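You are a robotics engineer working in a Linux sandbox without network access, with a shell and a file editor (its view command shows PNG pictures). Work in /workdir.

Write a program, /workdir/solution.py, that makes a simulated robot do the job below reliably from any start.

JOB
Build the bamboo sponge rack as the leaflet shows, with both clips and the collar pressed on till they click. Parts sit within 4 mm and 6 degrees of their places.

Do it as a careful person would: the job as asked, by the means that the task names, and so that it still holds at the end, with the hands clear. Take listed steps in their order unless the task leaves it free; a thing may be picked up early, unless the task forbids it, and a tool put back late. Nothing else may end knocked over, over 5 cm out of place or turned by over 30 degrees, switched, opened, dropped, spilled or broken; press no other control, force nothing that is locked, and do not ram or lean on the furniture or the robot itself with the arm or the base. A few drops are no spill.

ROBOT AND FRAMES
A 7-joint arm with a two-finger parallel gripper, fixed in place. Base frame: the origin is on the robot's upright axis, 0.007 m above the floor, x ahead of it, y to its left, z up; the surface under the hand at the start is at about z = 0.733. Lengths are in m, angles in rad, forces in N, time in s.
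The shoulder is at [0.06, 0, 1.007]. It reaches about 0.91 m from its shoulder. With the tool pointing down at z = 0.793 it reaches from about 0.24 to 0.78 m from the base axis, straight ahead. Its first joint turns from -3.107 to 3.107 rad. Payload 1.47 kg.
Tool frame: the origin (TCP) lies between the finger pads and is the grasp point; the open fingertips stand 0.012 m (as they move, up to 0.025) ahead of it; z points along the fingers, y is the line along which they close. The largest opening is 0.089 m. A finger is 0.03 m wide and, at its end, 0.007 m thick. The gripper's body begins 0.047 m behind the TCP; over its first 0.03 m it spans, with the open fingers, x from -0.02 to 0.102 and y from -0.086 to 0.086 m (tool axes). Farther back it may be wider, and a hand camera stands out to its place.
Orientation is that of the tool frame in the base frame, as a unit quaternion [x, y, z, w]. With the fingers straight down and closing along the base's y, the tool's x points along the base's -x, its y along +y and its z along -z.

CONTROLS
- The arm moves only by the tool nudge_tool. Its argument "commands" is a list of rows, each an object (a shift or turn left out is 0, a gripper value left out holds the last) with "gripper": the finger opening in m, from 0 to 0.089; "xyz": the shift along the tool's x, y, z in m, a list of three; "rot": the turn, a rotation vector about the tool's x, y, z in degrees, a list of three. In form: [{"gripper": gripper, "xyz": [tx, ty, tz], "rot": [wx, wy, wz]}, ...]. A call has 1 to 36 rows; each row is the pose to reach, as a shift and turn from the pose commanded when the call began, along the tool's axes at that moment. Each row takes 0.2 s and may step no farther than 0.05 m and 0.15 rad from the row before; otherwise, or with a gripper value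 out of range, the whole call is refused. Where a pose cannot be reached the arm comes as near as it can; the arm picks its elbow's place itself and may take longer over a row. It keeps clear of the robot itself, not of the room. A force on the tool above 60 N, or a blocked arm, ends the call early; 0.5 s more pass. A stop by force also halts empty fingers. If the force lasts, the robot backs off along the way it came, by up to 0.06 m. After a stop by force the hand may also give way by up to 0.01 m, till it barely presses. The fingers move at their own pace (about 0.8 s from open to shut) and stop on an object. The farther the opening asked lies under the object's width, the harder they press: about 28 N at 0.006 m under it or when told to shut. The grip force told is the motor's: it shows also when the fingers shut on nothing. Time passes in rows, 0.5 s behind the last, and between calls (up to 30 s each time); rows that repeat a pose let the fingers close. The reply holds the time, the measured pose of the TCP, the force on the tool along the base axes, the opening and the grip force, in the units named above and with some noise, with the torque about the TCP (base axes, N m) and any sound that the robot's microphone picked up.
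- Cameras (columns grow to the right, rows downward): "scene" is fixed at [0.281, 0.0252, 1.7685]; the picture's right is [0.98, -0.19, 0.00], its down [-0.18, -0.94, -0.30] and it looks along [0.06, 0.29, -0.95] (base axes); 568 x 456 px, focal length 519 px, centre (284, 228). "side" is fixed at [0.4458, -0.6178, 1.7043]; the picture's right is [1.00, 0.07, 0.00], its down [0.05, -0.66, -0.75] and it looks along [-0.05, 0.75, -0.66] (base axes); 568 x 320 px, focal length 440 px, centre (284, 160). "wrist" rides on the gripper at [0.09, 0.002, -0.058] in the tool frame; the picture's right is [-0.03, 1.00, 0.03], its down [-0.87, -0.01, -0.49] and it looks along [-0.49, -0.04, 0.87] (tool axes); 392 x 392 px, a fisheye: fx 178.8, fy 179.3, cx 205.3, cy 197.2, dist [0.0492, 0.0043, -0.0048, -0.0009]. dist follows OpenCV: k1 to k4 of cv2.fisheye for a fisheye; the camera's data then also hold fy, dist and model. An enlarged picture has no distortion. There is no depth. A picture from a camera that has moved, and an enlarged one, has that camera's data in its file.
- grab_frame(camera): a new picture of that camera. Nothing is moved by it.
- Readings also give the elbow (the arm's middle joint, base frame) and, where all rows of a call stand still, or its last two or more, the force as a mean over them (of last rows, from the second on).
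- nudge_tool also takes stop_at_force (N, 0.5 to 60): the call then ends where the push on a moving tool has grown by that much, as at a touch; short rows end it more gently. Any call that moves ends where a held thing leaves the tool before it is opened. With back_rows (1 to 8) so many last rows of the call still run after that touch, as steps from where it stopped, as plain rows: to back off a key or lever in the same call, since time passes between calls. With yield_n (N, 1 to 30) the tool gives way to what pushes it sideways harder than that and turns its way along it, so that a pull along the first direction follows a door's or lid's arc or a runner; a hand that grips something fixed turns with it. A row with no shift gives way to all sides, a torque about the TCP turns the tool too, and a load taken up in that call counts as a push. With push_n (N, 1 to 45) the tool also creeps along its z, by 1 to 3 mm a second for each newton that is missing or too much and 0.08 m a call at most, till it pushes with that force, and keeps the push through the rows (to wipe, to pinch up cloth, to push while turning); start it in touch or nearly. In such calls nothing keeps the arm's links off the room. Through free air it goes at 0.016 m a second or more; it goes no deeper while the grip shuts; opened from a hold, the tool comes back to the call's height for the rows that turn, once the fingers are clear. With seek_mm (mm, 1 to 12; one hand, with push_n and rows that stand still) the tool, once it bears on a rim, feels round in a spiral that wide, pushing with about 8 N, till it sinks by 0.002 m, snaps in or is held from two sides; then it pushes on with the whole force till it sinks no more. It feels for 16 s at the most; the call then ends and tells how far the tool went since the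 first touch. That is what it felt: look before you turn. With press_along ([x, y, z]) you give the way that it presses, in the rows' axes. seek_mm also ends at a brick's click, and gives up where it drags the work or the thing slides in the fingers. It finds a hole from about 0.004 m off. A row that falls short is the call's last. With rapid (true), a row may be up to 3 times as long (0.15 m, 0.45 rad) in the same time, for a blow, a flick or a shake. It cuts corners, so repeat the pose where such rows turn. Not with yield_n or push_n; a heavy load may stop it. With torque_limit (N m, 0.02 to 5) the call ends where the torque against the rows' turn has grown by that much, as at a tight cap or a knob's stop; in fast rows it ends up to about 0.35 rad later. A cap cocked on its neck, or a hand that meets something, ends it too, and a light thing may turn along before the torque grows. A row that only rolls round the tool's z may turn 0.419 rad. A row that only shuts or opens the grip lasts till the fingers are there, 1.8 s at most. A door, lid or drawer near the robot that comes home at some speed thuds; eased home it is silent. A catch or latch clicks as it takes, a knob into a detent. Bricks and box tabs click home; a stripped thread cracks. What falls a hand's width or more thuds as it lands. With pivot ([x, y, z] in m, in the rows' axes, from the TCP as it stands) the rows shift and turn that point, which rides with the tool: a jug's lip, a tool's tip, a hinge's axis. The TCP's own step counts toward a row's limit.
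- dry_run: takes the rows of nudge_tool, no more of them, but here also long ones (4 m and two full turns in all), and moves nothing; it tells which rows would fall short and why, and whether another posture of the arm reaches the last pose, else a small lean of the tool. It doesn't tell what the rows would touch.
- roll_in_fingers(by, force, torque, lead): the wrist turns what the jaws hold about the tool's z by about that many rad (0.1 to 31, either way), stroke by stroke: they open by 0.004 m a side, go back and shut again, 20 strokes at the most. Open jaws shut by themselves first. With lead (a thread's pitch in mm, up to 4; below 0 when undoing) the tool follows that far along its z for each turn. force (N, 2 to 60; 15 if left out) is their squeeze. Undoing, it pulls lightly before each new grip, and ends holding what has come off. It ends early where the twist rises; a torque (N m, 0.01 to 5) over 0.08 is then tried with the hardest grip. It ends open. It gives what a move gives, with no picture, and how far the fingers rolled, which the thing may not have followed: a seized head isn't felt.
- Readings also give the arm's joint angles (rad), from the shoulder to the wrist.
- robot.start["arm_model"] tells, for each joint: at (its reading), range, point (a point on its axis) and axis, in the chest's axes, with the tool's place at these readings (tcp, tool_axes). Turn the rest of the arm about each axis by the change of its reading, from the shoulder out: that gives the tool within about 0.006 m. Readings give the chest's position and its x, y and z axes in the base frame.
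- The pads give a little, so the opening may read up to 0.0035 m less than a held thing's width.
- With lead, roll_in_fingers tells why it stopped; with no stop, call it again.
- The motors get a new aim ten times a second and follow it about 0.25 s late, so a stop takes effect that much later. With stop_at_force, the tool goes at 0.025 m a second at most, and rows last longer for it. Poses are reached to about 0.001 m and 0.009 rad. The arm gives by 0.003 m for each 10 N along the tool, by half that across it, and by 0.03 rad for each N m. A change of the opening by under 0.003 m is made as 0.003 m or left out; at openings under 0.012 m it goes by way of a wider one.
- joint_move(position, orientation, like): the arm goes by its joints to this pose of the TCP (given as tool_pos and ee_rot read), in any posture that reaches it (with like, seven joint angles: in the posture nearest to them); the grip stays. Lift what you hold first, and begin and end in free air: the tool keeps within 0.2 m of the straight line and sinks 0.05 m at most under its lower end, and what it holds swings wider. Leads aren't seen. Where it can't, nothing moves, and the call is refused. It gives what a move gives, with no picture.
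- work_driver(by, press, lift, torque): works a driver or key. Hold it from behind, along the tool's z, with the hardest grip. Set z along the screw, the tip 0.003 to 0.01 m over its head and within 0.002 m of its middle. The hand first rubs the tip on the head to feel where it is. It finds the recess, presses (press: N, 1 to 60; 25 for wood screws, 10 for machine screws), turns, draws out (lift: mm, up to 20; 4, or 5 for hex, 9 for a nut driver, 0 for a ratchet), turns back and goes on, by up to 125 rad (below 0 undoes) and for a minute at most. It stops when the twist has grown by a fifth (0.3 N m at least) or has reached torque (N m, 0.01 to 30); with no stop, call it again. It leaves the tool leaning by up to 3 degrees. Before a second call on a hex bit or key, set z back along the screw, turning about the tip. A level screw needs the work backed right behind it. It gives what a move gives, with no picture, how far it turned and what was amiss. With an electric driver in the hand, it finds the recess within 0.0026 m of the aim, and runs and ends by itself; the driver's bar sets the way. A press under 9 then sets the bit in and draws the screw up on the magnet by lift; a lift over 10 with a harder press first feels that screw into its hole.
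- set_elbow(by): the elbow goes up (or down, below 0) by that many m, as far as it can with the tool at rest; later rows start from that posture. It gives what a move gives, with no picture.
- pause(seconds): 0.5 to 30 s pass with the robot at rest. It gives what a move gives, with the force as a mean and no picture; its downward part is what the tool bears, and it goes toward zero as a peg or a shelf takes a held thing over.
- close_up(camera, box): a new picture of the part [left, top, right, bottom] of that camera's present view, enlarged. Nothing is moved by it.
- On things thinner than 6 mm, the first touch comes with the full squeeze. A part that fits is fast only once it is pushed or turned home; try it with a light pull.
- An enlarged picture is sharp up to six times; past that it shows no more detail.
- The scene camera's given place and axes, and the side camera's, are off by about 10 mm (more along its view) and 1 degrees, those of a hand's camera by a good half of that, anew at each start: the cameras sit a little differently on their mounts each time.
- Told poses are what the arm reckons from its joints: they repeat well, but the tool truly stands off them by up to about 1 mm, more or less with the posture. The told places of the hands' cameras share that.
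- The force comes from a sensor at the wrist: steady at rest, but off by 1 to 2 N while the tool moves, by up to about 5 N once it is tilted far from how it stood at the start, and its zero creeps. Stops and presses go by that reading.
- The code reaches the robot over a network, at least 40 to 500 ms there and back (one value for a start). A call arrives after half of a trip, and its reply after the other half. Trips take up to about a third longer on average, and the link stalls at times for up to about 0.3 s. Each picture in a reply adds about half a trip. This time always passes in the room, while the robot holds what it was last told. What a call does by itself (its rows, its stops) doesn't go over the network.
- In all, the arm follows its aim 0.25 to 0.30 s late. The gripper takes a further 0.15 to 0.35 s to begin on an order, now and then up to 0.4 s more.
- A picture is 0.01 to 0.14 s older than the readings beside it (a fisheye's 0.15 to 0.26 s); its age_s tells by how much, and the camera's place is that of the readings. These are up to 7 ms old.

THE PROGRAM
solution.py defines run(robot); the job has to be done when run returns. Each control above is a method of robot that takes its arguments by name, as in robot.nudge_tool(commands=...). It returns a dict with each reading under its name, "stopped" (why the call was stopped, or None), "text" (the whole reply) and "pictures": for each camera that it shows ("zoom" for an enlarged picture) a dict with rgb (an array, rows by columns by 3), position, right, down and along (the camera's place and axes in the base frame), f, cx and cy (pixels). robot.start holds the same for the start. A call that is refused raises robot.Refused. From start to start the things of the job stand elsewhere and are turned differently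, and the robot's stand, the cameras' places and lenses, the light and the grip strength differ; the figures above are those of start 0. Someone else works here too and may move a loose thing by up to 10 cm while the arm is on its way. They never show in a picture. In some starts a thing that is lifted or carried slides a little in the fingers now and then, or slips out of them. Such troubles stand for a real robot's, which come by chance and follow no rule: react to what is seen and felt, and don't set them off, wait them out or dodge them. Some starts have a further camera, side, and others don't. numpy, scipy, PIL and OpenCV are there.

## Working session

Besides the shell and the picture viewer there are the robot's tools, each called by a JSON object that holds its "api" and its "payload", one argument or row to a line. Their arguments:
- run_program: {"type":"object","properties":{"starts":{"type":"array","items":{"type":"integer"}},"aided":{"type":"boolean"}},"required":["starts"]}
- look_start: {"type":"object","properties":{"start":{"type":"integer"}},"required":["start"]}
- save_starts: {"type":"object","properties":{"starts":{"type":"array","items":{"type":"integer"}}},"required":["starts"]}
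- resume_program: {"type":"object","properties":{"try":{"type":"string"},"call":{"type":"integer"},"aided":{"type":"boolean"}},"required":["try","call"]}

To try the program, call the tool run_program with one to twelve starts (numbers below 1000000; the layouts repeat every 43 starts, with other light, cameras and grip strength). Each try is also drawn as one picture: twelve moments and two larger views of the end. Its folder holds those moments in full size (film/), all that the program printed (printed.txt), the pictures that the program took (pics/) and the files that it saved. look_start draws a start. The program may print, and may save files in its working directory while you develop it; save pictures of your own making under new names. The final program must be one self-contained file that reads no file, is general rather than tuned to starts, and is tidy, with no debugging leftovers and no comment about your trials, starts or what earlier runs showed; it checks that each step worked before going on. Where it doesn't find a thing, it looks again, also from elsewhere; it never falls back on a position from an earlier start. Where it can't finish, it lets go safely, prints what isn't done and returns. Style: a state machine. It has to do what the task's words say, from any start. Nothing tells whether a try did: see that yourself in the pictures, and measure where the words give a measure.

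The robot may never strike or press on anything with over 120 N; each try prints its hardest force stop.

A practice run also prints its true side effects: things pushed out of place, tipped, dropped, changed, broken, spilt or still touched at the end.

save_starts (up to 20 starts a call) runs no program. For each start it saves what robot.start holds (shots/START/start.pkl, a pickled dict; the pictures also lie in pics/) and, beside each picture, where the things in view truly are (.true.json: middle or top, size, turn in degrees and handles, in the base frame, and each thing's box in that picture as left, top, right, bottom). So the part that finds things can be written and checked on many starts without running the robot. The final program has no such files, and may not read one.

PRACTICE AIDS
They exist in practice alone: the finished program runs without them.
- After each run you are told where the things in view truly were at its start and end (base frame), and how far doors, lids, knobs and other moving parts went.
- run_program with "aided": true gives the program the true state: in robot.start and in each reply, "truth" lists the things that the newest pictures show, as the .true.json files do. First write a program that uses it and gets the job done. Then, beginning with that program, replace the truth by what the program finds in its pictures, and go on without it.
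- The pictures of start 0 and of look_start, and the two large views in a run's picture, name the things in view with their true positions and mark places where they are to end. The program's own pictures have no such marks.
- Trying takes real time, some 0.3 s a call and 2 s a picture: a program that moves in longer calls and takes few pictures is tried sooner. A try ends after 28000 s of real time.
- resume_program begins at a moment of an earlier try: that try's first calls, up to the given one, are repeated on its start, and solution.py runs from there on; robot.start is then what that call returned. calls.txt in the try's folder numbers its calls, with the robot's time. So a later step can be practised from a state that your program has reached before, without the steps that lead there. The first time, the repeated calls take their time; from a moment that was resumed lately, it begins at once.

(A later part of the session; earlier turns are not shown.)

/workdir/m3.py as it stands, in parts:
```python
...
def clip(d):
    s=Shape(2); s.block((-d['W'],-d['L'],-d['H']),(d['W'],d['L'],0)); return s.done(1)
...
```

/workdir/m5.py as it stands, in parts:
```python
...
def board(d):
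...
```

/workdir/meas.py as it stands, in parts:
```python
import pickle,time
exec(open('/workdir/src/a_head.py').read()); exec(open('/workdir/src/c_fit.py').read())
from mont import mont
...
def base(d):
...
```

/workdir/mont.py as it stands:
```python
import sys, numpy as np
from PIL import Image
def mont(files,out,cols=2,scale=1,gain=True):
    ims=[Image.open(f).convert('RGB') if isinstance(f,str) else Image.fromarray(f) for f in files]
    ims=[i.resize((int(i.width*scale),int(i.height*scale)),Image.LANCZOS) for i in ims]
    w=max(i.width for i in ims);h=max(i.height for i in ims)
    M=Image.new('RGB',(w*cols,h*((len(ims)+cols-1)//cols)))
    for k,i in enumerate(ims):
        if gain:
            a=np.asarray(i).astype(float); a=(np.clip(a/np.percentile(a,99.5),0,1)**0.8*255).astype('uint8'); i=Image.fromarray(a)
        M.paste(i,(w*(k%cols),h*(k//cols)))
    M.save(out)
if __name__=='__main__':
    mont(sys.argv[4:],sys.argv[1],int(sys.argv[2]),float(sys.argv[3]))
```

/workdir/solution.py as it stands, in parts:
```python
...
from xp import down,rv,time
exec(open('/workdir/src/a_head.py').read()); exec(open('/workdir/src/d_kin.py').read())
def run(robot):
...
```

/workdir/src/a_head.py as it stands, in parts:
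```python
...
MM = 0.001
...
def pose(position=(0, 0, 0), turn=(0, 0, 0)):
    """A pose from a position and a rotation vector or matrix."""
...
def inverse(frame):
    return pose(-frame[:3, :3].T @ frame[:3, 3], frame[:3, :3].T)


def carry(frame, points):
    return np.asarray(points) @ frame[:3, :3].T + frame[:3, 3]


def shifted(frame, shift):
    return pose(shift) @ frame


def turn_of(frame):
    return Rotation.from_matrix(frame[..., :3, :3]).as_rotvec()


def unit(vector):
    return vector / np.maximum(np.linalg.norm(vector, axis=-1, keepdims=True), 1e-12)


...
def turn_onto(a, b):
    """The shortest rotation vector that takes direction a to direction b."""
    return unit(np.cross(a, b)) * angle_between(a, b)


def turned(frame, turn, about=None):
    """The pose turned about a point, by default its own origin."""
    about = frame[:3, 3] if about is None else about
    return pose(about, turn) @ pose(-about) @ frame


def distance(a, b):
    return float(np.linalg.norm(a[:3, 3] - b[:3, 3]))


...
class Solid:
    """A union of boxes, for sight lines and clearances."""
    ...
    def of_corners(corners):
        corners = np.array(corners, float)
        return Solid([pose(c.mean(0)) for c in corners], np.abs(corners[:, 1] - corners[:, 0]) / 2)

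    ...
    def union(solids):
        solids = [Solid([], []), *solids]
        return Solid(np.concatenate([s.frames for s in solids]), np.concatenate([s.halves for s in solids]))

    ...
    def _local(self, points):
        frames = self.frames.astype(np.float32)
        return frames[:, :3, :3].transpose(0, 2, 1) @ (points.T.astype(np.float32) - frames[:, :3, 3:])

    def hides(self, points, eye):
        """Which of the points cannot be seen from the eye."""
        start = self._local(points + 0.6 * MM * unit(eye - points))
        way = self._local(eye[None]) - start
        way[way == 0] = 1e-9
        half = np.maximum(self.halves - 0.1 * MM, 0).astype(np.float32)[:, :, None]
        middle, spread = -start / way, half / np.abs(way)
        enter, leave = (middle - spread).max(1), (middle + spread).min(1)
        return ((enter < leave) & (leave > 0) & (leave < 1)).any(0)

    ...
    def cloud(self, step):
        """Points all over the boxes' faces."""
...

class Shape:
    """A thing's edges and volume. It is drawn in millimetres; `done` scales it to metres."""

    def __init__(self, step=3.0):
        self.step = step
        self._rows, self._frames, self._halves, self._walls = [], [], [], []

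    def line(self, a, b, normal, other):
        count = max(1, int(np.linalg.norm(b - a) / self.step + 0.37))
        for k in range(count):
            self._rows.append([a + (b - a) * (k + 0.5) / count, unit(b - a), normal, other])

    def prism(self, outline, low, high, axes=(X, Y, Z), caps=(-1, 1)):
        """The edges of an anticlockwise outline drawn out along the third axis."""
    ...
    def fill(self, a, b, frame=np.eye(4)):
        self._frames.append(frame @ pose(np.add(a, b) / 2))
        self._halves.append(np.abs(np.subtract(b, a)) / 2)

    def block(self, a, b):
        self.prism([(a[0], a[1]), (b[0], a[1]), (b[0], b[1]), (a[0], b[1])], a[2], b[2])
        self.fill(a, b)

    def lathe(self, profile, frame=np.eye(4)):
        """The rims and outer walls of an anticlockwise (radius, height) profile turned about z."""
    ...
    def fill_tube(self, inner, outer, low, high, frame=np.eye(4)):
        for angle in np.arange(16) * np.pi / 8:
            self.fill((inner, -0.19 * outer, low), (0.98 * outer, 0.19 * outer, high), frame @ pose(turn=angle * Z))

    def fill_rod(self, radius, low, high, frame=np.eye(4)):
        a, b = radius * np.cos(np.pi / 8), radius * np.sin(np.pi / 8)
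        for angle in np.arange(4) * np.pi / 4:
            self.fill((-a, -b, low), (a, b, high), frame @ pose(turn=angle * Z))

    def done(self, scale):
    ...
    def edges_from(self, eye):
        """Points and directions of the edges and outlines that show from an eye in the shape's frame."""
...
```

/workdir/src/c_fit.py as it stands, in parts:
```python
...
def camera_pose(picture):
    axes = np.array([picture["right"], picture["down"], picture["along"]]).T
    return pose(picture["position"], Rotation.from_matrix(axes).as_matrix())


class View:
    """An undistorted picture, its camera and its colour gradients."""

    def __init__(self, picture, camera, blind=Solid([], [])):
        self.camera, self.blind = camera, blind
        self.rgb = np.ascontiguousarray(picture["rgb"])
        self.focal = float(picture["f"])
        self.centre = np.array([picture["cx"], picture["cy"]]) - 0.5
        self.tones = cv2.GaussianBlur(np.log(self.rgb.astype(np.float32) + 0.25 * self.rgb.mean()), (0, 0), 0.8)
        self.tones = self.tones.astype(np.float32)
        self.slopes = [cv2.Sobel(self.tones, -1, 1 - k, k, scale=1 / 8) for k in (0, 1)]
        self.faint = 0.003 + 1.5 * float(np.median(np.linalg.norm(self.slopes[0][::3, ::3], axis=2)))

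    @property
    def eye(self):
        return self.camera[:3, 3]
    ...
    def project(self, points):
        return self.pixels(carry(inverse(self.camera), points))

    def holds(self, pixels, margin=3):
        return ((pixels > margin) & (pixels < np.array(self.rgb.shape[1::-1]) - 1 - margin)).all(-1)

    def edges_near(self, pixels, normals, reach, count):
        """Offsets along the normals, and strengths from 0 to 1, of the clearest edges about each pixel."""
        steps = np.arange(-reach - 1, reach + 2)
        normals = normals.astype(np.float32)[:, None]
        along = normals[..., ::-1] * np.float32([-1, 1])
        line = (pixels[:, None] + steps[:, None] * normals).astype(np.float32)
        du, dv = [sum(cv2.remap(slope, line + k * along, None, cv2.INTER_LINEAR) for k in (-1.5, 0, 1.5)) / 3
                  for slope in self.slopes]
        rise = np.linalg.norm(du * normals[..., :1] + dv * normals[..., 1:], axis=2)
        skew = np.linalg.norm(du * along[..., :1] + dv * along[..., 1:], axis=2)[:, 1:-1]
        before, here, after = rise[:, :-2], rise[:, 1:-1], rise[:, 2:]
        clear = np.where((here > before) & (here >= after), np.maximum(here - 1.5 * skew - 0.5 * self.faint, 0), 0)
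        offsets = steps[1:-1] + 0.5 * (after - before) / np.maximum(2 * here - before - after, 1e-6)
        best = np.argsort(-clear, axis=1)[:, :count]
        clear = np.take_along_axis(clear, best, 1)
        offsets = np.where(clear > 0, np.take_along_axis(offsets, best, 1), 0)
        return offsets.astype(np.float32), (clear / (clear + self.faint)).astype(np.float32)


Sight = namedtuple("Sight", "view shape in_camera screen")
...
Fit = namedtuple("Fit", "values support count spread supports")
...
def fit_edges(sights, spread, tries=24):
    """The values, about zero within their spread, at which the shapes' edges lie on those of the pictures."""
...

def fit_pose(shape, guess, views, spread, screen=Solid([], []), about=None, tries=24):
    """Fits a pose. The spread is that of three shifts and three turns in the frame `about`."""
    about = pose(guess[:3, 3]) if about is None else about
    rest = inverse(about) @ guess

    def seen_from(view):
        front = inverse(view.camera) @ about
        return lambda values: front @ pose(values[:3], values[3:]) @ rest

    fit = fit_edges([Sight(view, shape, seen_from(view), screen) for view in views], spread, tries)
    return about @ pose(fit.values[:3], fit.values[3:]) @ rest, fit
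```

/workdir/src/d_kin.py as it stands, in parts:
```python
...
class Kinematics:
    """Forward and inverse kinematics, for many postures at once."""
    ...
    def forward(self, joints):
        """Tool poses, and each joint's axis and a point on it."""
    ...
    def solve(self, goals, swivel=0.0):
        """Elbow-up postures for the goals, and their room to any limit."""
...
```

View /tmp/a.png

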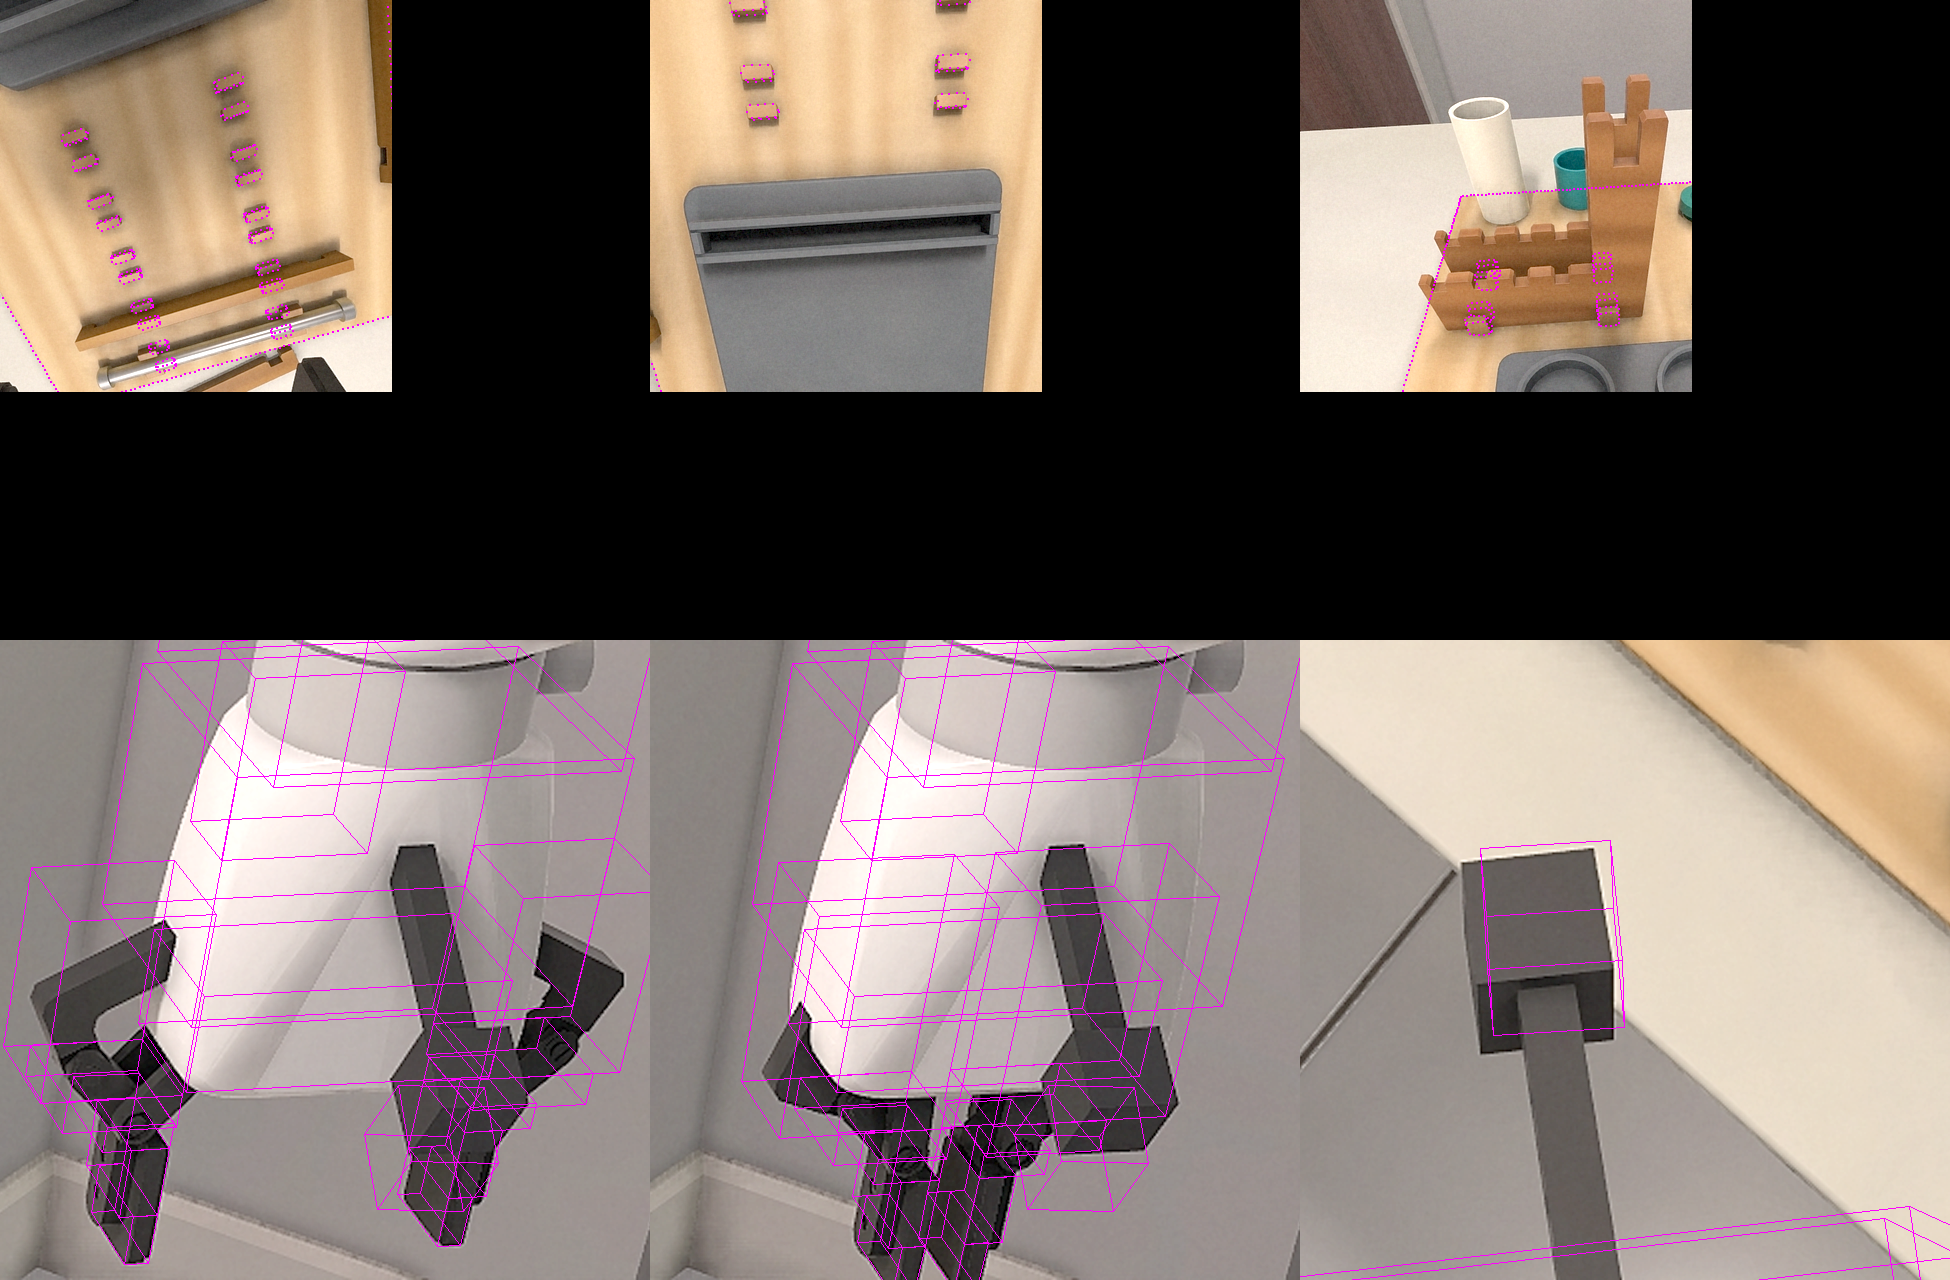

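```bash
cd /workdir
cat > src/b_parts.py <<'E'
# ------------------------------------------------------------------------------------------ parts
# Sizes are in millimetres at scale 1; the scale is measured. A part's origin is its middle.

SLOTS = (-127.7, 42.3)
RINGS = ((112.4, 43.0), (112.4, -43.0))
PLATE, BOARD = 14.0, 12.0
NOTCHES = (18.0, -10.0, -38.0, -66.0)
FORK = 58.9
CLIP_DEPTH = 8.0


def base_shape():
    shape = Shape(4.0)
    outline = [(143.5 * sx + 11.2 * np.cos(t), 78.4 * sy + 11.2 * np.sin(t))
               for quarter, (sx, sy) in enumerate([(1, 1), (-1, 1), (-1, -1), (1, -1)])
               for t in (quarter + np.linspace(0, 1, 5)) * np.pi / 2]
    shape.prism(outline, 0, PLATE - 0.2, caps=(1,))
    shape.fill((-151, -86, 0), (151, 86, PLATE - 0.2))
    for x, side in itertools.product(SLOTS, (-1, 1)):
        wall = [(5.5, PLATE), (10.3, PLATE), (10.3, 31.8), (5.5, 30.6)]
        shape.prism([(side * x + u, z) for u, z in wall], -83.6, 83.6, (side * X, Z, Y))
        shape.fill((x + side * 5.5, -83.6, PLATE), (x + side * 10.3, 83.6, 30.6))
        end = [(78.4, PLATE), (83.6, PLATE), (83.6, 31.8), (78.4, 30.6)]
        shape.prism(end, x - 5.5, x + 5.5, (side * Y, Z, X), caps=())
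        shape.fill((x - 5.5, side * 78.4, PLATE), (x + 5.5, side * 83.6, 30.6))
    for x, y in RINGS:
        ring = [(40, PLATE), (30, PLATE), (30, 25.4), (25.6, 25.2), (25.6, PLATE), (0, PLATE)]
        shape.lathe(ring, pose((x, y, 0)))
        shape.fill_tube(25.6, 30, PLATE, 25.2, pose((x, y, 0)))
    return shape


def board_shape():
    shape = Shape(6.0)
    shape.block((-390, -140.5, -BOARD), (390, 159.5, 0))
    stands = [(-195 - 42 * k, 9.5, 8, 7) for k in range(4)]
    stands += [(-363, 9.5, 9.5, 10), (195, 60, 8.5, 15), (245, 60, 8.5, 15)]
    for (x, y, apart, height), side, end in itertools.product(stands, (-1, 1), (-50, 50)):
        shape.block((x + side * apart - 2.8, y + end - 8, 0), (x + side * apart + 2.8, y + end + 8, height))
    return shape


def leaflet_shape():
    """The leaning card with its ruled lines; the origin is the middle of its lower edge."""
    shape = Shape(8.0)
    face = pose(turn=np.radians(55) * X)
    up, normal = face[:3, 1], face[:3, 2]
    for x in (-210, 210):
        shape.line(x * X, x * X + 322 * up, normal, normal)
    for height in (0, 322):
        shape.line(height * up - 210 * X, height * up + 210 * X, normal, normal)
    shape.fill((-210, 0, -12), (210, 322, 0), face)
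    return shape


def panel_shape():
    shape = Shape(3.0)
    outline = [(-77.8, -70), (77.8, -70), (77.8, 68), (76, 69.9), (FORK + 8.3, 69.9), (FORK + 6.5, 68),
               (FORK + 6.5, 49), (FORK - 6.5, 49), (FORK - 6.5, 68), (FORK - 8.3, 69.9), (40, 69.9), (40, -20.2)]
    for y in NOTCHES:
        outline += [(y + 6.9, -20.2), (y + 4.9, -22.2), (y + 4.9, -28.2),
                    (y - 4.9, -28.2), (y - 4.9, -22.2), (y - 6.9, -20.2)]
        shape.fill((-5, y + 5.9, -28.2), (5, y + 22.1, -20.2))
    shape.prism(outline + [(-77.8, -20.2)], -5, 5, (Y, Z, X))
    shape.fill((-5, -77.8, -28.2), (5, -71.9, -20.2))
    shape.fill((-5, -77.8, -70), (5, 77.8, -28.2))
    shape.fill((-5, 40, -28.2), (5, 77.8, 49))
    shape.fill((-5, 40, 49), (5, FORK - 6.5, 69))
    shape.fill((-5, FORK + 6.5, 49), (5, 77.8, 69))
    return shape


def slat_shape():
    shape = Shape(3.0)
    outline = [(-102.9, -11)]
    for x in (-85, 85):
        outline += [(x - 7.8, -11), (x - 5.8, -9), (x - 5.8, -3), (x + 5.8, -3), (x + 5.8, -9), (x + 7.8, -11)]
        shape.fill((x * 1.08, -4.4, -11), (x * 1.21, 4.4, -3))
    shape.prism(outline + [(102.9, -11), (102.9, 11), (-102.9, 11)], -4.4, 4.4, (X, Z, Y))
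    shape.fill((-102.9, -4.4, -3), (102.9, 4.4, 11))
    shape.fill((-78.2, -4.4, -11), (78.2, 4.4, -2))
    return shape


def rail_shape():
    shape = Shape(3.0)
    along = pose(turn=np.pi / 2 * Y)
    shape.lathe([(0, -104.5), (8.9, -104.5), (8.9, -96), (6, -96), (6, 96), (8.9, 96), (8.9, 104.5), (0, 104.5)], along)
    for radius, low, high in ((6, -96, 96), (8.9, -104.5, -96), (8.9, 96, 104.5)):
        shape.fill_rod(radius, low, high, along)
    return shape


def clip_shape():
    shape = Shape(2.0)
    roof = CLIP_DEPTH - 8
    for x, y, top in ((9.15, 23.05, 7.7), (5.4, 19.4, roof)):
        shape.prism([(-x, -y), (x, -y), (x, y), (-x, y)], -7.9, top)
    shape.fill((-9.15, -23.05, roof), (9.15, 23.05, 7.7))
    for side in (-1, 1):
        shape.fill((side * 5.4, -23.05, -7.9), (side * 9.15, 23.05, roof + 1))
        shape.fill((-9.15, side * 19.4, -7.9), (9.15, side * 23.05, roof + 1))
    return shape


def holder_shape(height):
    shape = Shape(2.5)
    top = height / 2
    shape.lathe([(0, 0.5 - top), (25.05, 0.5 - top), (25.05, top - 0.2), (21.6, top - 0.8), (21.6, 0)])
    shape.fill_tube(21.6, 25.05, 0.5 - top, top - 0.8)
    shape.fill_rod(23, 0.5 - top, 4 - top)
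    return shape


def collar_shape():
    shape = Shape(2.5)
    shape.lathe([(13, 0), (13, -8.7), (20.7, -8.7), (20.7, -1), (25.4, -1), (25.4, 9), (16, 9), (13, 6), (13, 0)])
    shape.fill_tube(16, 25.4, -1, 9)
    shape.fill_tube(13, 20.7, -8.7, 6)
    return shape


Pinch = namedtuple("Pinch", "point axis width cost")
Pinch.__doc__ = "Where the fingers can close on a part, along which axis, and how much worse than the best it is."
Rest = namedtuple("Rest", "turn span")
Rest.__doc__ = "A way that a part can lie: its turn from upright, and the degrees of yaw after which it looks the same."

QUARTER = np.pi / 2
AROUND = [np.cos(a) * X + np.sin(a) * Y for a in np.radians(np.arange(0, 180, 15))]
ROUND_RESTS = [Rest(0 * X, 1), Rest(0.44 * X, 360), Rest(QUARTER * X, 180)]


class Kind:
    """All that is known of one sort of part."""

    def __init__(self, name, shape, tint, rests, pinches, bite, entry, same_after=None, spin=None, clicks=False):
        self.name, self.shape, self.tint, self.rests, self.pinches = name, shape, tint, rests, pinches
        self.bite = bite * MM       # how far the fingertips reach past the pinched point
        self.entry = entry * MM     # how far it slides into its seat
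        self.spin = spin            # the axis of a round part
        self.clicks = clicks
        self.likes = [pose(turn=np.radians(a) * Z) for a in range(0, 360, same_after or 360)]
        self.radius = float(np.linalg.norm(shape.corners, axis=1).max())
        self.cloud = shape.solid.cloud(0.005)


def catalogue(scale):
    def pinch(point, axis, width, cost=0.0):
        return Pinch(np.multiply(point, scale * MM), axis, width * scale * MM, cost)

    spots = (0, -20, 20, -40, 40, -60, 60)
    kinds = [
        Kind("end panel", panel_shape().done(scale), "wood",
             [Rest(0 * X, 360), Rest(QUARTER * Y, 360), Rest(-QUARTER * Y, 360)],
             [pinch((0, FORK, 50), X, 10), pinch((0, 10, -35), X, 10, 2), pinch((0, FORK, 5), Y, 38, 3),
              pinch((0, FORK, 35), Y, 38, 3.5)], bite=12, entry=18),
        Kind("brush holder", holder_shape(95).done(scale), "white", ROUND_RESTS,
             [pinch(z * Z, axis, 50, cost) for axis in AROUND for z, cost in ((30, 0), (5, 1))],
             bite=12, entry=12, same_after=30, spin=Z),
        Kind("scourer holder", holder_shape(42).done(scale), "teal", ROUND_RESTS,
             [pinch(7 * Z, axis, 50) for axis in AROUND], bite=11, entry=12, same_after=30, spin=Z),
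        Kind("brush collar", collar_shape().done(scale), "teal", ROUND_RESTS,
             [pinch(4 * Z, axis, 51) for axis in AROUND], bite=5, entry=8, same_after=30, spin=Z, clicks=True),
        Kind("rail clip", clip_shape().done(scale), "teal", [Rest(0 * X, 180), Rest(QUARTER * Y, 180)],
             [pinch(0 * Z, X, 18.8), pinch(0 * Z, Y, 46.8, 0.5)],
             bite=5, entry=CLIP_DEPTH, same_after=180, clicks=True),
        Kind("slat", slat_shape().done(scale), "wood", [Rest(0 * X, 180), Rest(QUARTER * X, 180)],
             [pinch((x, 0, 2), Y, 9, (x / 40) ** 2) for x in spots]
             + [pinch(x * X, Z, 22, 1 + (x / 80) ** 2) for x in spots], bite=7, entry=16, same_after=180),
        Kind("cloth rail", rail_shape().done(scale), "metal", [Rest(0 * X, 180)],
             [pinch(x * X, Y, 12, (x / 25) ** 2) for x in spots], bite=6, entry=21, same_after=180, spin=X),
    ]
    return {kind.name: kind for kind in kinds}


class Part:
    """One part: where it was last seen (None while it is lost), and the seat that it has been put in."""

    def __init__(self, kind):
        self.kind, self.pose, self.seat = kind, None, None

    @property
    def solid(self):
        return self.kind.shape.solid.at(self.pose)


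E
python3 - <<'E'
s=open('/workdir/src/c_fit.py').read()
i=s.index('def fit_pose')
s=s[:i]+'''def fit_pose(shape, guess, views, spread, screen=NOTHING, shifts=np.eye(3), turns=None, pivot=None, tries=24):
    """Fits a pose. The spread is that of three shifts and three turns, by default about the shape's own axes."""
    turns = guess[:3, :3] if turns is None else turns

    def moved(values):
        return shifted(turned(guess, turns @ values[3:], pivot), shifts @ values[:3])

    def seen_from(view):
        front = inverse(view.camera)
        return lambda values: front @ moved(values)

    fit = fit_edges([Sight(view, shape, seen_from(view), screen) for view in views], spread, tries)
    return moved(fit.values), fit


'''
s=s.replace("blind=Solid([], [])","blind=NOTHING")
s=s.replace('''    def edges_near(''','''    def tinted(self, tint):
        """How well each pixel's colour suits the tint, from 0 to 1."""
        if tint not in self._tints:
            red, green, blue = cv2.split(np.log(cv2.blur(self.rgb, (3, 3)).astype(np.float32) + 4))
            warmth, tealness = red - blue, np.minimum(green, blue + 0.1) - red
            plain = 0.45 - np.maximum(warmth, 2 * tealness)
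            margin = {"teal": tealness - 0.2, "wood": warmth - 0.3, "white": plain, "metal": plain + 0.1,
                      "dark": np.minimum(plain, np.percentile(green, 85) - green - 0.15)}[tint]
            self._tints[tint] = np.clip(0.5 + margin / 0.2, 0, 1).astype(np.float32)
        return self._tints[tint]

    def edges_near(''')
s=s.replace('''axis=2)))

    @property''','''axis=2)))
        self._tints = {}

    @property''')
open('/workdir/src/c_fit.py','w').write(s)
s=open('/workdir/src/a_head.py').read()
s=s.replace('''class Shape:''','''NOTHING = Solid([], [])


class Shape:''')
s=s.replace('''        start = self._local(points + 0.6 * MM * unit(eye - points))
        way = self._local(eye[None]) - start
        way[way == 0] = 1e-9
        half = np.maximum(self.halves - 0.1 * MM, 0).astype(np.float32)[:, :, None]
''','''        if not len(points):
            return np.zeros(0, bool)
        rays, centres = unit(points - eye), self.frames[:, :3, 3] - eye
        aim = unit(rays.mean(0))
        size = np.linalg.norm(self.halves, axis=1) / np.maximum(np.linalg.norm(centres, axis=1), 1e-6)
        cone = np.linalg.norm(rays - aim, axis=1).max() + np.where(size < 0.7, 1.1 * size, 2)
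        between = np.linalg.norm(unit(centres) - aim, axis=1) < cone
        boxes = Solid(self.frames[between], self.halves[between])
        start = boxes._local(points - 0.6 * MM * rays)
        way = boxes._local(eye[None]) - start
        way[way == 0] = 1e-9
        half = np.maximum(boxes.halves - 0.1 * MM, 0).astype(np.float32)[:, :, None]
''')
open('/workdir/src/a_head.py','w').write(s)
E
cat > src/e_arm.py <<'E'
# ---------------------------------------------------------------------------------------- the arm

WIDEST = 0.089
ROUGH_TABLE = 0.74


class Trouble(Exception):
    """A step did not work out; the job goes on from a fresh look."""


def fingertip(opening):
    """How far the fingertips stand ahead of the TCP."""
    return float(np.sqrt(0.055 ** 2 - (0.0355 - (WIDEST - opening) / 2) ** 2) - 0.03)


def hand_solid(opening, mount):
    """The hand in the tool frame; with a mount, its camera too."""
    tip, pad = fingertip(opening) / MM, opening / 2 / MM
    boxes = [[(-22, -45, -77), (22, 45, -47)], [(-39, -53, -150), (39, 53, -77)],
             [(-66, -22, -145), (-39, 22, -90)], [(-47, -47, -290), (47, 47, -150)]]
    steps = [(0, 16, 7.2), (16, 38, 11.5), (38, 46, 20), (46, 56, 34), (56, tip + 100, max(42, 58 - pad))]
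    for side, (near, far, thick) in itertools.product((-1, 1), steps):
        boxes.append([(-16, side * pad, tip - far), (16, side * (pad + thick), tip - near)])
    if mount is not None:
        lens = mount[:3, 3] / MM
        boxes += [[lens + (-13, -14, -38), lens + (27, 14, 12)], [(39, -8, -130), lens + (10, 8, -30)]]
    return Solid.of_corners(np.array(boxes) * MM)


def limb_solid(points):
    """Upper arm, forearm and wrist, from the points on the joints' axes."""
    frames, halves = [], []
    for a, b, radius in ((0, 3, 0.075), (3, 5, 0.065), (5, 6, 0.05)):
        way = points[b] - points[a]
        frames.append(pose(points[a] + way / 2, turn_onto(Z, way)))
        halves.append((radius, radius, np.linalg.norm(way) / 2 + (0.05 if b < 6 else 0)))
    return Solid(frames, halves)


def pointing_down(yaw, lean=0.0):
    """The tool's axes with its x (the camera's side) at the yaw, leaning about its y."""
    return (pose(turn=yaw * Z) @ pose(turn=np.pi * X) @ pose(turn=lean * Y))[:3, :3]


class Arm:
    """Moves the robot and takes its pictures."""

    def __init__(self, robot):
        self.robot, self.reading = robot, robot.start
        self.kinematics = Kinematics(robot.start)
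        self.aim = pose(robot.start["tool_pos"], self.kinematics.tool[:3, :3])
        self.frames = {name: robot.grab_frame(camera=name)["pictures"][name] for name in ("scene", "wrist")}
        self.mount = inverse(self.aim) @ camera_pose(self.frames["wrist"])
        self.errors = {"scene": np.eye(4), "wrist": np.eye(4)}    # each camera's true pose in its told one
        self.steady, self.clicked = True, False

    @property
    def joints(self):
        return np.array(self.reading["joint angles"])

    @property
    def opening(self):
        return float(np.clip(self.reading["grip_width"], 0, WIDEST))

    @property
    def force(self):
        return np.array(self.reading.get("mean force", self.reading["ft_force"]))

    @property
    def tool(self):
        return pose(self.reading["tool_pos"], Rotation.from_quat(self.reading["ee_rot"]).as_matrix())

    def _note(self, reply, steady):
        self.reading, self.steady = reply, steady
        self.clicked |= "click" in reply["text"].lower()

    def glide(self, goal, pace=0.04, touch=None):
        """Moves straight to the goal, `pace` metres a row; tells whether it got there without a stop."""
        while True:
            step = inverse(self.aim) @ goal
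            shift, turn = step[:3, 3], turn_of(step)
            count = 1 + int(max(np.linalg.norm(shift) / pace, np.linalg.norm(turn) / min(0.13, 8 * pace)))
            shares = np.minimum(np.arange(1, count + 3) / count, 1)[:36]
            rows = [{"xyz": (share * shift).tolist(), "rot": np.degrees(share * turn).tolist()} for share in shares]
            guard = {"stop_at_force": float(touch)} if touch else {}
            self._note(self.robot.nudge_tool(commands=rows, **guard), steady=True)
            share = shares[-1]
            if self.reading["stopped"]:
                share = carry(inverse(self.aim), self.tool[:3, 3]) @ shift / max(shift @ shift, 1e-9)
                self.steady = False
            self.aim = self.aim @ pose(share * shift, np.clip(share, 0, 1) * turn)
            astray = distance(self.aim, self.tool) > 0.02 or "out of reach" in self.reading["text"]
            if astray:
                self.aim = self.tool
            if astray or self.reading["stopped"]:
                return False
            if share == 1:
                return True

    def move(self, goal, pace=0.04):
        if not self.glide(goal, pace):
            raise Trouble("the arm was held up")

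    def swing(self, goal, joints):
        """Moves by the joints to a pose, in a given posture."""
        try:
            reply = self.robot.joint_move(position=goal[:3, 3].tolist(), like=joints.tolist(),
                                          orientation=Rotation.from_matrix(goal[:3, :3]).as_quat().tolist())
        except self.robot.Refused as refusal:
            if np.abs(joints - self.joints).max() < 0.4:
                raise Trouble(f"the arm cannot go there: {refusal}") from refusal
            halfway = (joints + self.joints) / 2
            self.swing(self.kinematics.forward(halfway[None])[0][0], halfway)
            self.swing(goal, joints)
            return
        self._note(reply, steady=False)
        self.aim = goal
        if reply["stopped"] or distance(goal, self.tool) > 0.005:
            self.aim = self.tool
            raise Trouble("the arm was held up")

    def grip(self, opening):
        row = {"gripper": float(np.clip(opening, 0, WIDEST))}
        self._note(self.robot.nudge_tool(commands=[row] * 4), steady=True)

    def rest(self):
        self._note(self.robot.pause(seconds=0.5), steady=True)

    def body(self, joints):
        """The whole arm in a posture."""
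        tools, _, points = self.kinematics.forward(joints[None])
        return Solid.union([limb_solid(points[0]), hand_solid(self.opening, self.mount).at(tools[0])])

    def look(self, name, points, margin=0.01):
        """A close-up of the points, or None if the camera does not have them in view."""
        data = self.frames[name]
        told = self.aim @ self.mount if name == "wrist" else camera_pose(data)
        local = carry(inverse(told @ self.errors[name]), points)
        depth = np.maximum(local[:, 2:], 0.02)
        low = np.clip(((local[:, :2] - margin) / depth).min(0), -1.1, 1.1)
        high = np.clip(((local[:, :2] + margin) / depth).max(0), -1.1, 1.1)
        corners = np.array(list(itertools.product(*zip(low, high))))
        if data.get("model") == "fisheye":
            corners = cv2.fisheye.distortPoints(corners[None], np.eye(3), np.array(data["dist"], float))[0]
        pixels = corners * (data["f"], data.get("fy", data["f"])) + (data["cx"], data["cy"])
        box = np.clip(np.sort(pixels, axis=0)[1:3], 0, data["rgb"].shape[1::-1]).round().astype(int)
        if (box[1] - box[0]).min() < 12:
            return None
        if not self.steady:
            self.rest()
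        picture = self.robot.close_up(camera=name, box=box.ravel().tolist())["pictures"]["zoom"]
        told = camera_pose(picture)
        if name == "scene":
            return View(picture, told @ self.errors[name], self.body(self.joints))
        view = View(picture, told @ self.errors[name])
        view.tool = told @ inverse(self.mount)
        view.blind = hand_solid(self.opening, None).at(view.tool)
        view.blind.halves = view.blind.halves + 0.4 * MM
        return view


E
cat > src/f_find.py <<'E'
# --------------------------------------------------------------------------------- finding things

class Chart:
    """A view's edges, sorted by direction, and its colours, laid out on a level plane about a cell."""

    def __init__(self, view, cell, half, border, grain):
        self.view, self.cell, self.grain = view, cell, grain
        self.half, self.border = np.ceil(np.divide(half, grain)).astype(int), int(border / grain)
        reach = self.half + self.border
        xs, ys = [(np.arange(-2 * n, 2 * n + 2) - 0.5) * grain / 2 for n in reach]
        spots = carry(cell, np.stack([*np.meshgrid(xs, ys), np.zeros((len(ys), len(xs)))], -1))
        self.pixels = view.project(spots).astype(np.float32)
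        du, dv = [cv2.remap(slope, self.pixels, None, cv2.INTER_LINEAR) for slope in view.slopes]
        rise = np.sqrt((du ** 2 + dv ** 2).sum(2))
        rise = np.maximum(rise - 0.8 * view.faint, 0) * (rise > 0.7 * cv2.dilate(rise, np.ones((3, 3))))
        gy, gx = [du * d[..., :1] + dv * d[..., 1:] for d in np.gradient(self.pixels, axis=(0, 1))]
        double = np.arctan2(2 * (gx * gy).sum(2), (gx ** 2 - gy ** 2).sum(2))
        self.edges = []
        for k in range(12):
            layer = rise / (rise + view.faint) * np.clip(4 * np.cos(double - k * np.pi / 6) - 2.5, 0, 1)
            layer = cv2.dilate(layer.astype(np.float32), np.ones((2, 2)))[1::2, 1::2]
            self.edges.append((100 * (layer - 0.5 * cv2.blur(layer, (7, 7)))).astype(np.int16))

    def match(self, shape, tint, attitudes, count):
        """The best few (score, pose) of a shape whose origin lies in the cell, in any of the attitudes."""
        colour = (100 * cv2.remap(self.view.tinted(tint), self.pixels[::2, ::2], None, cv2.INTER_LINEAR)).astype(np.int16)
        eye = carry(inverse(self.cell), self.view.eye)
        columns, rows = 2 * self.half + 1
        best, which = np.full((rows, columns), -1, np.float32), np.zeros((rows, columns), int)

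        def flat(points):
            return (eye[:2] + (points - eye)[:, :2] * eye[2] / (eye[2] - points[:, 2:])) / self.grain

        def mean_under(spots, layers):
            total = np.zeros((rows, columns), np.int16)
            spots = np.clip(np.round(spots).astype(int), -self.border, self.border) + self.border
            for (u, v), layer in zip(spots.tolist(), layers):
                total += layer[v:v + rows, u:u + columns]
            return total * np.float32(0.01 / len(spots))

        pick = np.random.default_rng(0).permutation
        body = shape.solid.cloud(0.01)
        body = 0.85 * body[pick(len(body))[:20]]
        for number, attitude in enumerate(attitudes):
            points, tangents = shape.edges_from(carry(inverse(attitude), eye))
            some = pick(len(points))[:80]
            spots = flat(carry(attitude, points[some]))
            ways = flat(carry(attitude, points[some] + MM * tangents[some])) - spots
            bins = np.round(np.arctan2(ways[:, 0], -ways[:, 1]) * 12 / np.pi).astype(int) % 12
            score = mean_under(spots, [self.edges[k] for k in bins])
            score *= np.minimum(1, 0.1 + 1.3 * mean_under(flat(carry(attitude, body)), itertools.repeat(colour)))
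            which[score > best] = number
            np.maximum(best, score, out=best)
        peaks = np.argwhere((best == cv2.dilate(best, np.ones((7, 7)))) & (best > 0.08))
        peaks = sorted(peaks.tolist(), key=lambda peak: -best[peak[0], peak[1]])[:count]
        return [(float(best[v, u]), self.cell @ shifted(attitudes[which[v, u]], [*((u, v) - self.half) * self.grain, 0]))
                for v, u in peaks]


def yawed(turn, degrees):
    return [pose(turn=np.radians(angle) * Z) @ pose(turn=turn) for angle in degrees]


def along_sight(view, frame):
    """Axes for shifts: two level ones, and the line of sight scaled to a rise of one."""
    sight = view.eye - frame[:3, 3]
    return np.array([X, Y, sight / sight[2]]).T


def find_fixture(view, shape, tint, guess, half, degrees, heights, grain):
    """The best pose and fit of a large level thing within `half` metres of the guess."""
    radius = np.linalg.norm(shape.corners, axis=1).max()
    shifts = along_sight(view, guess)
    leads = []
    for height in heights:
        chart = Chart(view, shifted(guess, height * shifts[:, 2]), (half, half), 1.3 * radius, grain)
        leads += chart.match(shape, tint, yawed(0 * X, degrees), 2)
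    fits = []
    for _, lead in sorted(leads, key=lambda lead: -lead[0])[:4]:
        spread = np.array([grain, grain, 0.015 * distance(view.camera, lead), 0.012, 0.012, 0.015])
        lead, _ = fit_pose(shape, lead, [view], spread, shifts=along_sight(view, lead), tries=60)
        fits.append(fit_pose(shape, lead, [view], spread * [0.5, 0.5, 0.5, 1, 1, 0.5], shifts=along_sight(view, lead)))
    return max(fits, key=lambda found: found[1].support, default=(guess, Fit(None, 0.0, 0, None, None)))


def levelled(frame):
    return pose(frame[:3, 3], np.arctan2(frame[1, 0], frame[0, 0]) * Z)


def calibrate(views, poses, drawn):
    """The rack's pose, the parts' scale and the wrist camera's error, from the base as fitted at a drawn scale."""
    shape = base_shape().done(drawn)
    points = shape.points[::10]
    pixels = [view.project(carry(found, points)) for view, found in zip(views, poses)]
    guess = levelled(poses[0])

    def rack(values):
        return guess @ pose(values[:3], values[3] * Z)

    def in_camera(view, values):
        size = np.diag([1 + values[4]] * 3 + [1])
        return inverse(view.camera @ pose(values[5:8], values[8:11])) @ rack(values) @ size

    def misses(values):
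        seen = [(view.pixels(carry(in_camera(view, values), points)) - at)[view.holds(at)].ravel()
                for view, at in zip(views, pixels)]
        return np.concatenate([*seen, values[5:8] / 0.004, values[8:11] / 0.008])

    solved = least_squares(misses, np.zeros(11), x_scale=0.01)
    values = solved.x
    return rack(values), drawn * (1 + values[4]), pose(values[5:8], values[8:11]), float(np.std(solved.fun))


class World:
    """The rack's base, what stands around it, and the parts."""

    def __init__(self, rack, scale):
        self.rack, self.scale = rack, scale
        self.base, self.board = base_shape().done(scale), board_shape().done(scale)
        self.table = rack[2, 3] - BOARD * scale * MM
        self.kinds = catalogue(scale)
        self.parts = []
        self.ground = Solid.union([self.base.solid, self.board.solid]).at(rack)
        self.leaflet = NOTHING
        self._fixed_cloud = None

    def spot(self, x, y, z=0.0):
        """A point given in the rack's millimetres."""
        return carry(self.rack, np.array([x, y, z]) * self.scale * MM)

    def known(self, but=()):
        return [part for part in self.parts if part.pose is not None and part not in but]

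    def solid(self, but=()):
        return Solid.union([self.ground, self.leaflet, *[part.solid for part in self.known(but)]])


E
cat > dev_collect.py <<'E'
import pickle,time
def park(arm, centre):
    K=arm.kinematics; way=centre-K.shoulder; az=np.arctan2(way[1],way[0])
    eye=camera_pose(arm.frames['scene'])[:3,3]
    pts=carry(pose(centre,az*Z),[(x,y,0) for x in np.linspace(-.22,.22,8) for y in np.linspace(-.52,.52,18)])
    goals=np.array([pose(K.shoulder+(r*np.cos(az+a),r*np.sin(az+a),0.02),pointing_down(az+a+s*QUARTER)) for a in np.radians([-85,-70,-55,-40,40,55,70,85]) for r in (.3,.4) for s in (-1,1)])
    q,room=K.solve(goals)
    hid=np.array([arm.body(j).hides(pts,eye).mean() for j in q])
    k=np.argmin(hid*20+np.abs(q-arm.joints).max(1)*.1+np.abs(q[:,0]-az)*.3+(room<.1)*100); print('park',hid.round(2)[::2],k)
    arm.swing(goals[k],q[k])
def run(robot):
    np.set_printoptions(precision=3,suppress=True,linewidth=170)
    t0=time.time(); arm=Arm(robot); cam=camera_pose(arm.frames['scene']); D={}
    centre=cam[:3,3]+cam[:3,2]*(ROUGH_TABLE+.012-cam[2,3])/cam[2,2]
    park(arm,centre)
    v=View(robot.grab_frame(camera='scene')['pictures']['scene'],cam); sh=base_shape().done(.96); D['full']=v
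    t=time.time(); B,f=find_fixture(v,sh,'dark',pose(centre),.35,range(0,360,3),(-.03,0,.03),.003); print('full',f.support,B[:3,3],centre,time.time()-t)
    B=levelled(B); v=arm.look('scene',carry(B,sh.corners),.03); D['scene_base']=v
    Bs,f=find_fixture(v,sh,'dark',B,.02,[*range(-4,5),*range(176,185)],(-.015,0,.015),.0015); print('zoom',f.support,Bs[:3,3]); D['Bs']=Bs
    B=levelled(shifted(Bs,along_sight(v,Bs)[:,2]*(ROUGH_TABLE+.012-Bs[2,3])))
    D['tiles']=[arm.look('scene',carry(B,[(x,y,0) for y in (-.08,.10)]),.15) for x in np.linspace(-.4,.32,6)]
    D['leaflet']=arm.look('scene',carry(B,[(x,y,z) for x in (-.26,.26) for y,z in((.18,0),(.46,.26))]),.01)
    yaw=turn_of(B)[2]; V=[];Ps=[]
    def view_from(pt,opts,dist):
        goals=[]
        for a,l in opts:
            T=pose(turn=pointing_down(yaw+np.radians(a),np.radians(l))); c=T@arm.mount
            goals.append(shifted(T,pt-c[:3,3]-dist*c[:3,2]))
        q,room=arm.kinematics.solve(np.array(goals)); k=np.argmax(room>.1); print('  view',opts[k],room[k].round(2),end=' '); assert room[k]>.1
        arm.swing(goals[k],q[k])
    order=[(180,0),(135,30),(60,25),(0,0)]
    if arm.joints[6]>0: order=order[::-1]
    D['wrist']=[]
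    for n,(a,l) in enumerate(order):
        view_from(carry(B,[0,0,.015]),[(a,l),(a,l+10),(a,l+20)],.30)
        v=arm.look('wrist',carry(B,sh.corners),.04 if n==0 else .015)
        t=time.time();T,f=find_fixture(v,sh,'dark',B,.06 if n==0 else .03,range(-4,5),(-.024,-.012,0,.012,.024) if n==0 else (-.008,0,.008),.002); print('wrist',round(f.support,2),T[:3,3],round(time.time()-t,1))
        B=levelled(T); V.append(v);Ps.append(T)
        for x in (-.09,.09):
            v=arm.look('wrist',carry(B,[(x+dx,y,.02) for dx in(-.06,.06) for y in (-.085,.085)]),.005)
            T2,f=fit_pose(sh,T,[v],[.0005,.0005,.001,.003,.003,.002],shifts=along_sight(v,T)); V.append(v);Ps.append(T2)
    rack,scale,err,rms=calibrate(V,Ps,.96); print('cal',rack[:3,3]*1e3,np.degrees(turn_of(rack))[2].round(2),round(scale*310,1),err[:3,3]*1e3,np.degrees(turn_of(err)),rms)
    arm.errors['wrist']=err; D.update(cal=V,Ps=Ps,rack=rack,scale=scale,err=err,mount=arm.mount)
    D['fingers']=[]
    for g in (.05,.02):
        arm.grip(g); v=arm.look('wrist',carry(arm.aim,[(.016,s*(g/2+.012),z) for s in(-1,1) for z in(-.015,.025)]),.004); v.opening=arm.opening; D['fingers'].append(v)
    arm.grip(WIDEST)
    W=World(rack,scale); yaw=turn_of(rack)[2]; a0=order[-1][0]
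    for x in (-310,0,290):
        view_from(W.spot(x,10),[(a0+da,l) for da in(0,30,-30,60,-60) for l in(25,15,35,5,45)],.34)
        D['wrist'].append([arm.look('wrist',[W.spot(x+dx,y) for dx in(-190,190) for y in (-200,220)],.0)]+[arm.look('wrist',[W.spot(x+sx*dx,10+sy*y) for dx in(-10,170) for y in (-10,190)],.0) for sx in(-1,1) for sy in(-1,1)])
    def pack(o):
        if isinstance(o,View): return dict(rgb=o.rgb,f=o.focal,cx=o.centre[0]+.5,cy=o.centre[1]+.5,camera=o.camera,blind=(o.blind.frames,o.blind.halves),tool=getattr(o,'tool',None),opening=getattr(o,'opening',None))
        if isinstance(o,list): return [pack(x) for x in o]
        return o
    pickle.dump({k:pack(o) for k,o in D.items()},open('data.pkl','wb')); print('total',time.time()-t0)
E
cat > build.sh <<'E'
#!/bin/bash
cd /workdir; cat src/*.py > solution.py
if [ "$1" = dev ]; then cat $2 >> solution.py; fi
python3 -m py_compile solution.py
E
chmod +x build.sh; ./build.sh dev dev_collect.py; df -h /workdir | tail -1
```

```text
/dev/vda        252G  1.6G   80G   2% /
```

{"api": "run_program", "payload": {
  "starts": [16],
  "aided": true
}}

```text
start 16: the program ran to its end; ended at 63 s after 59 calls; force stops 0; side effects: none; picture: runs/008_start16/film.png
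truly, at the start (base frame, m): end panel middle [0.589, 0.332, 0.816], turned 133.0 degrees; end panel middle [0.622, 0.298, 0.816], turned 133.0 degrees; slat middle [0.217, 0.462, 0.76], turned -46.0 degrees; slat middle [0.566, 0.528, 0.743], turned 130.0 degrees; slat middle [0.177, 0.758, 0.743], turned 55.0 degrees; slat middle [0.219, 0.657, 0.76], turned -137.0 degrees; cloth rail middle [0.192, 0.686, 0.758], turned -137.0 degrees; brush holder middle [0.722, 0.253, 0.795], turned 131.0 degrees; scourer holder middle [0.677, 0.189, 0.77], turned -69.0 degrees; rail clip middle [0.375, 0.301, 0.757], turned -167.0 degrees; rail clip middle [0.494, 0.233, 0.757], turned -18.0 degrees; brush collar middle [0.562, 0.137, 0.758], turned -40.0 degrees
truly, at the end (base frame, m): end panel middle [0.589, 0.332, 0.816], turned 133.0 degrees; end panel middle [0.622, 0.298, 0.816], turned 133.0 degrees; slat middle [0.217, 0.462, 0.76], turned -46.0 degrees; slat middle [0.566, 0.528, 0.743], turned 130.0 degrees; slat middle [0.177, 0.758, 0.743], turned 55.0 degrees; slat middle [0.219, 0.657, 0.76], turned -137.0 degrees; cloth rail middle [0.192, 0.686, 0.758], turned -137.0 degrees; brush holder middle [0.722, 0.253, 0.795], turned 131.0 degrees; scourer holder middle [0.677, 0.189, 0.77], turned -69.0 degrees; rail clip middle [0.375, 0.301, 0.757], turned -167.0 degrees; rail clip middle [0.494, 0.233, 0.757], turned -18.0 degrees; brush collar middle [0.562, 0.137, 0.758], turned -40.0 degrees; rack base middle [0.421, 0.428, 0.765], turned -47.0 degrees; rack parts board middle [0.428, 0.435, 0.752], turned -47.0 degrees
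park [0.   0.   0.   0.   0.   0.   0.   0.08 0.   0.03 0.   0.01 0.   0.   0.   0.  ] 17
full 0.5879017114639282 [0.409 0.445 0.741] [0.378 0.466 0.752] 1.4587795734405518
zoom 0.7150404453277588 [0.41  0.446 0.741]
  view (180, 0) 1.22 wrist 0.67 [0.418 0.427 0.75 ] 0.6
  view (135, 30) 0.92 wrist 0.69 [0.418 0.428 0.75 ] 0.4
  view (60, 25) 1.05 wrist 0.64 [0.42  0.431 0.751] 0.4
  view (0, 0) 1.21 wrist 0.68 [0.423 0.429 0.75 ] 0.4
cal [420.84  427.931 748.737] -46.64 302.0 [-0.017 -2.73  -2.937] [-0.476  0.507 -0.43 ] 0.16665179902759794
  view (0, 5) 0.44   view (0, 25) 0.93   view (0, 25) 1.12 total 47.86133098602295
```

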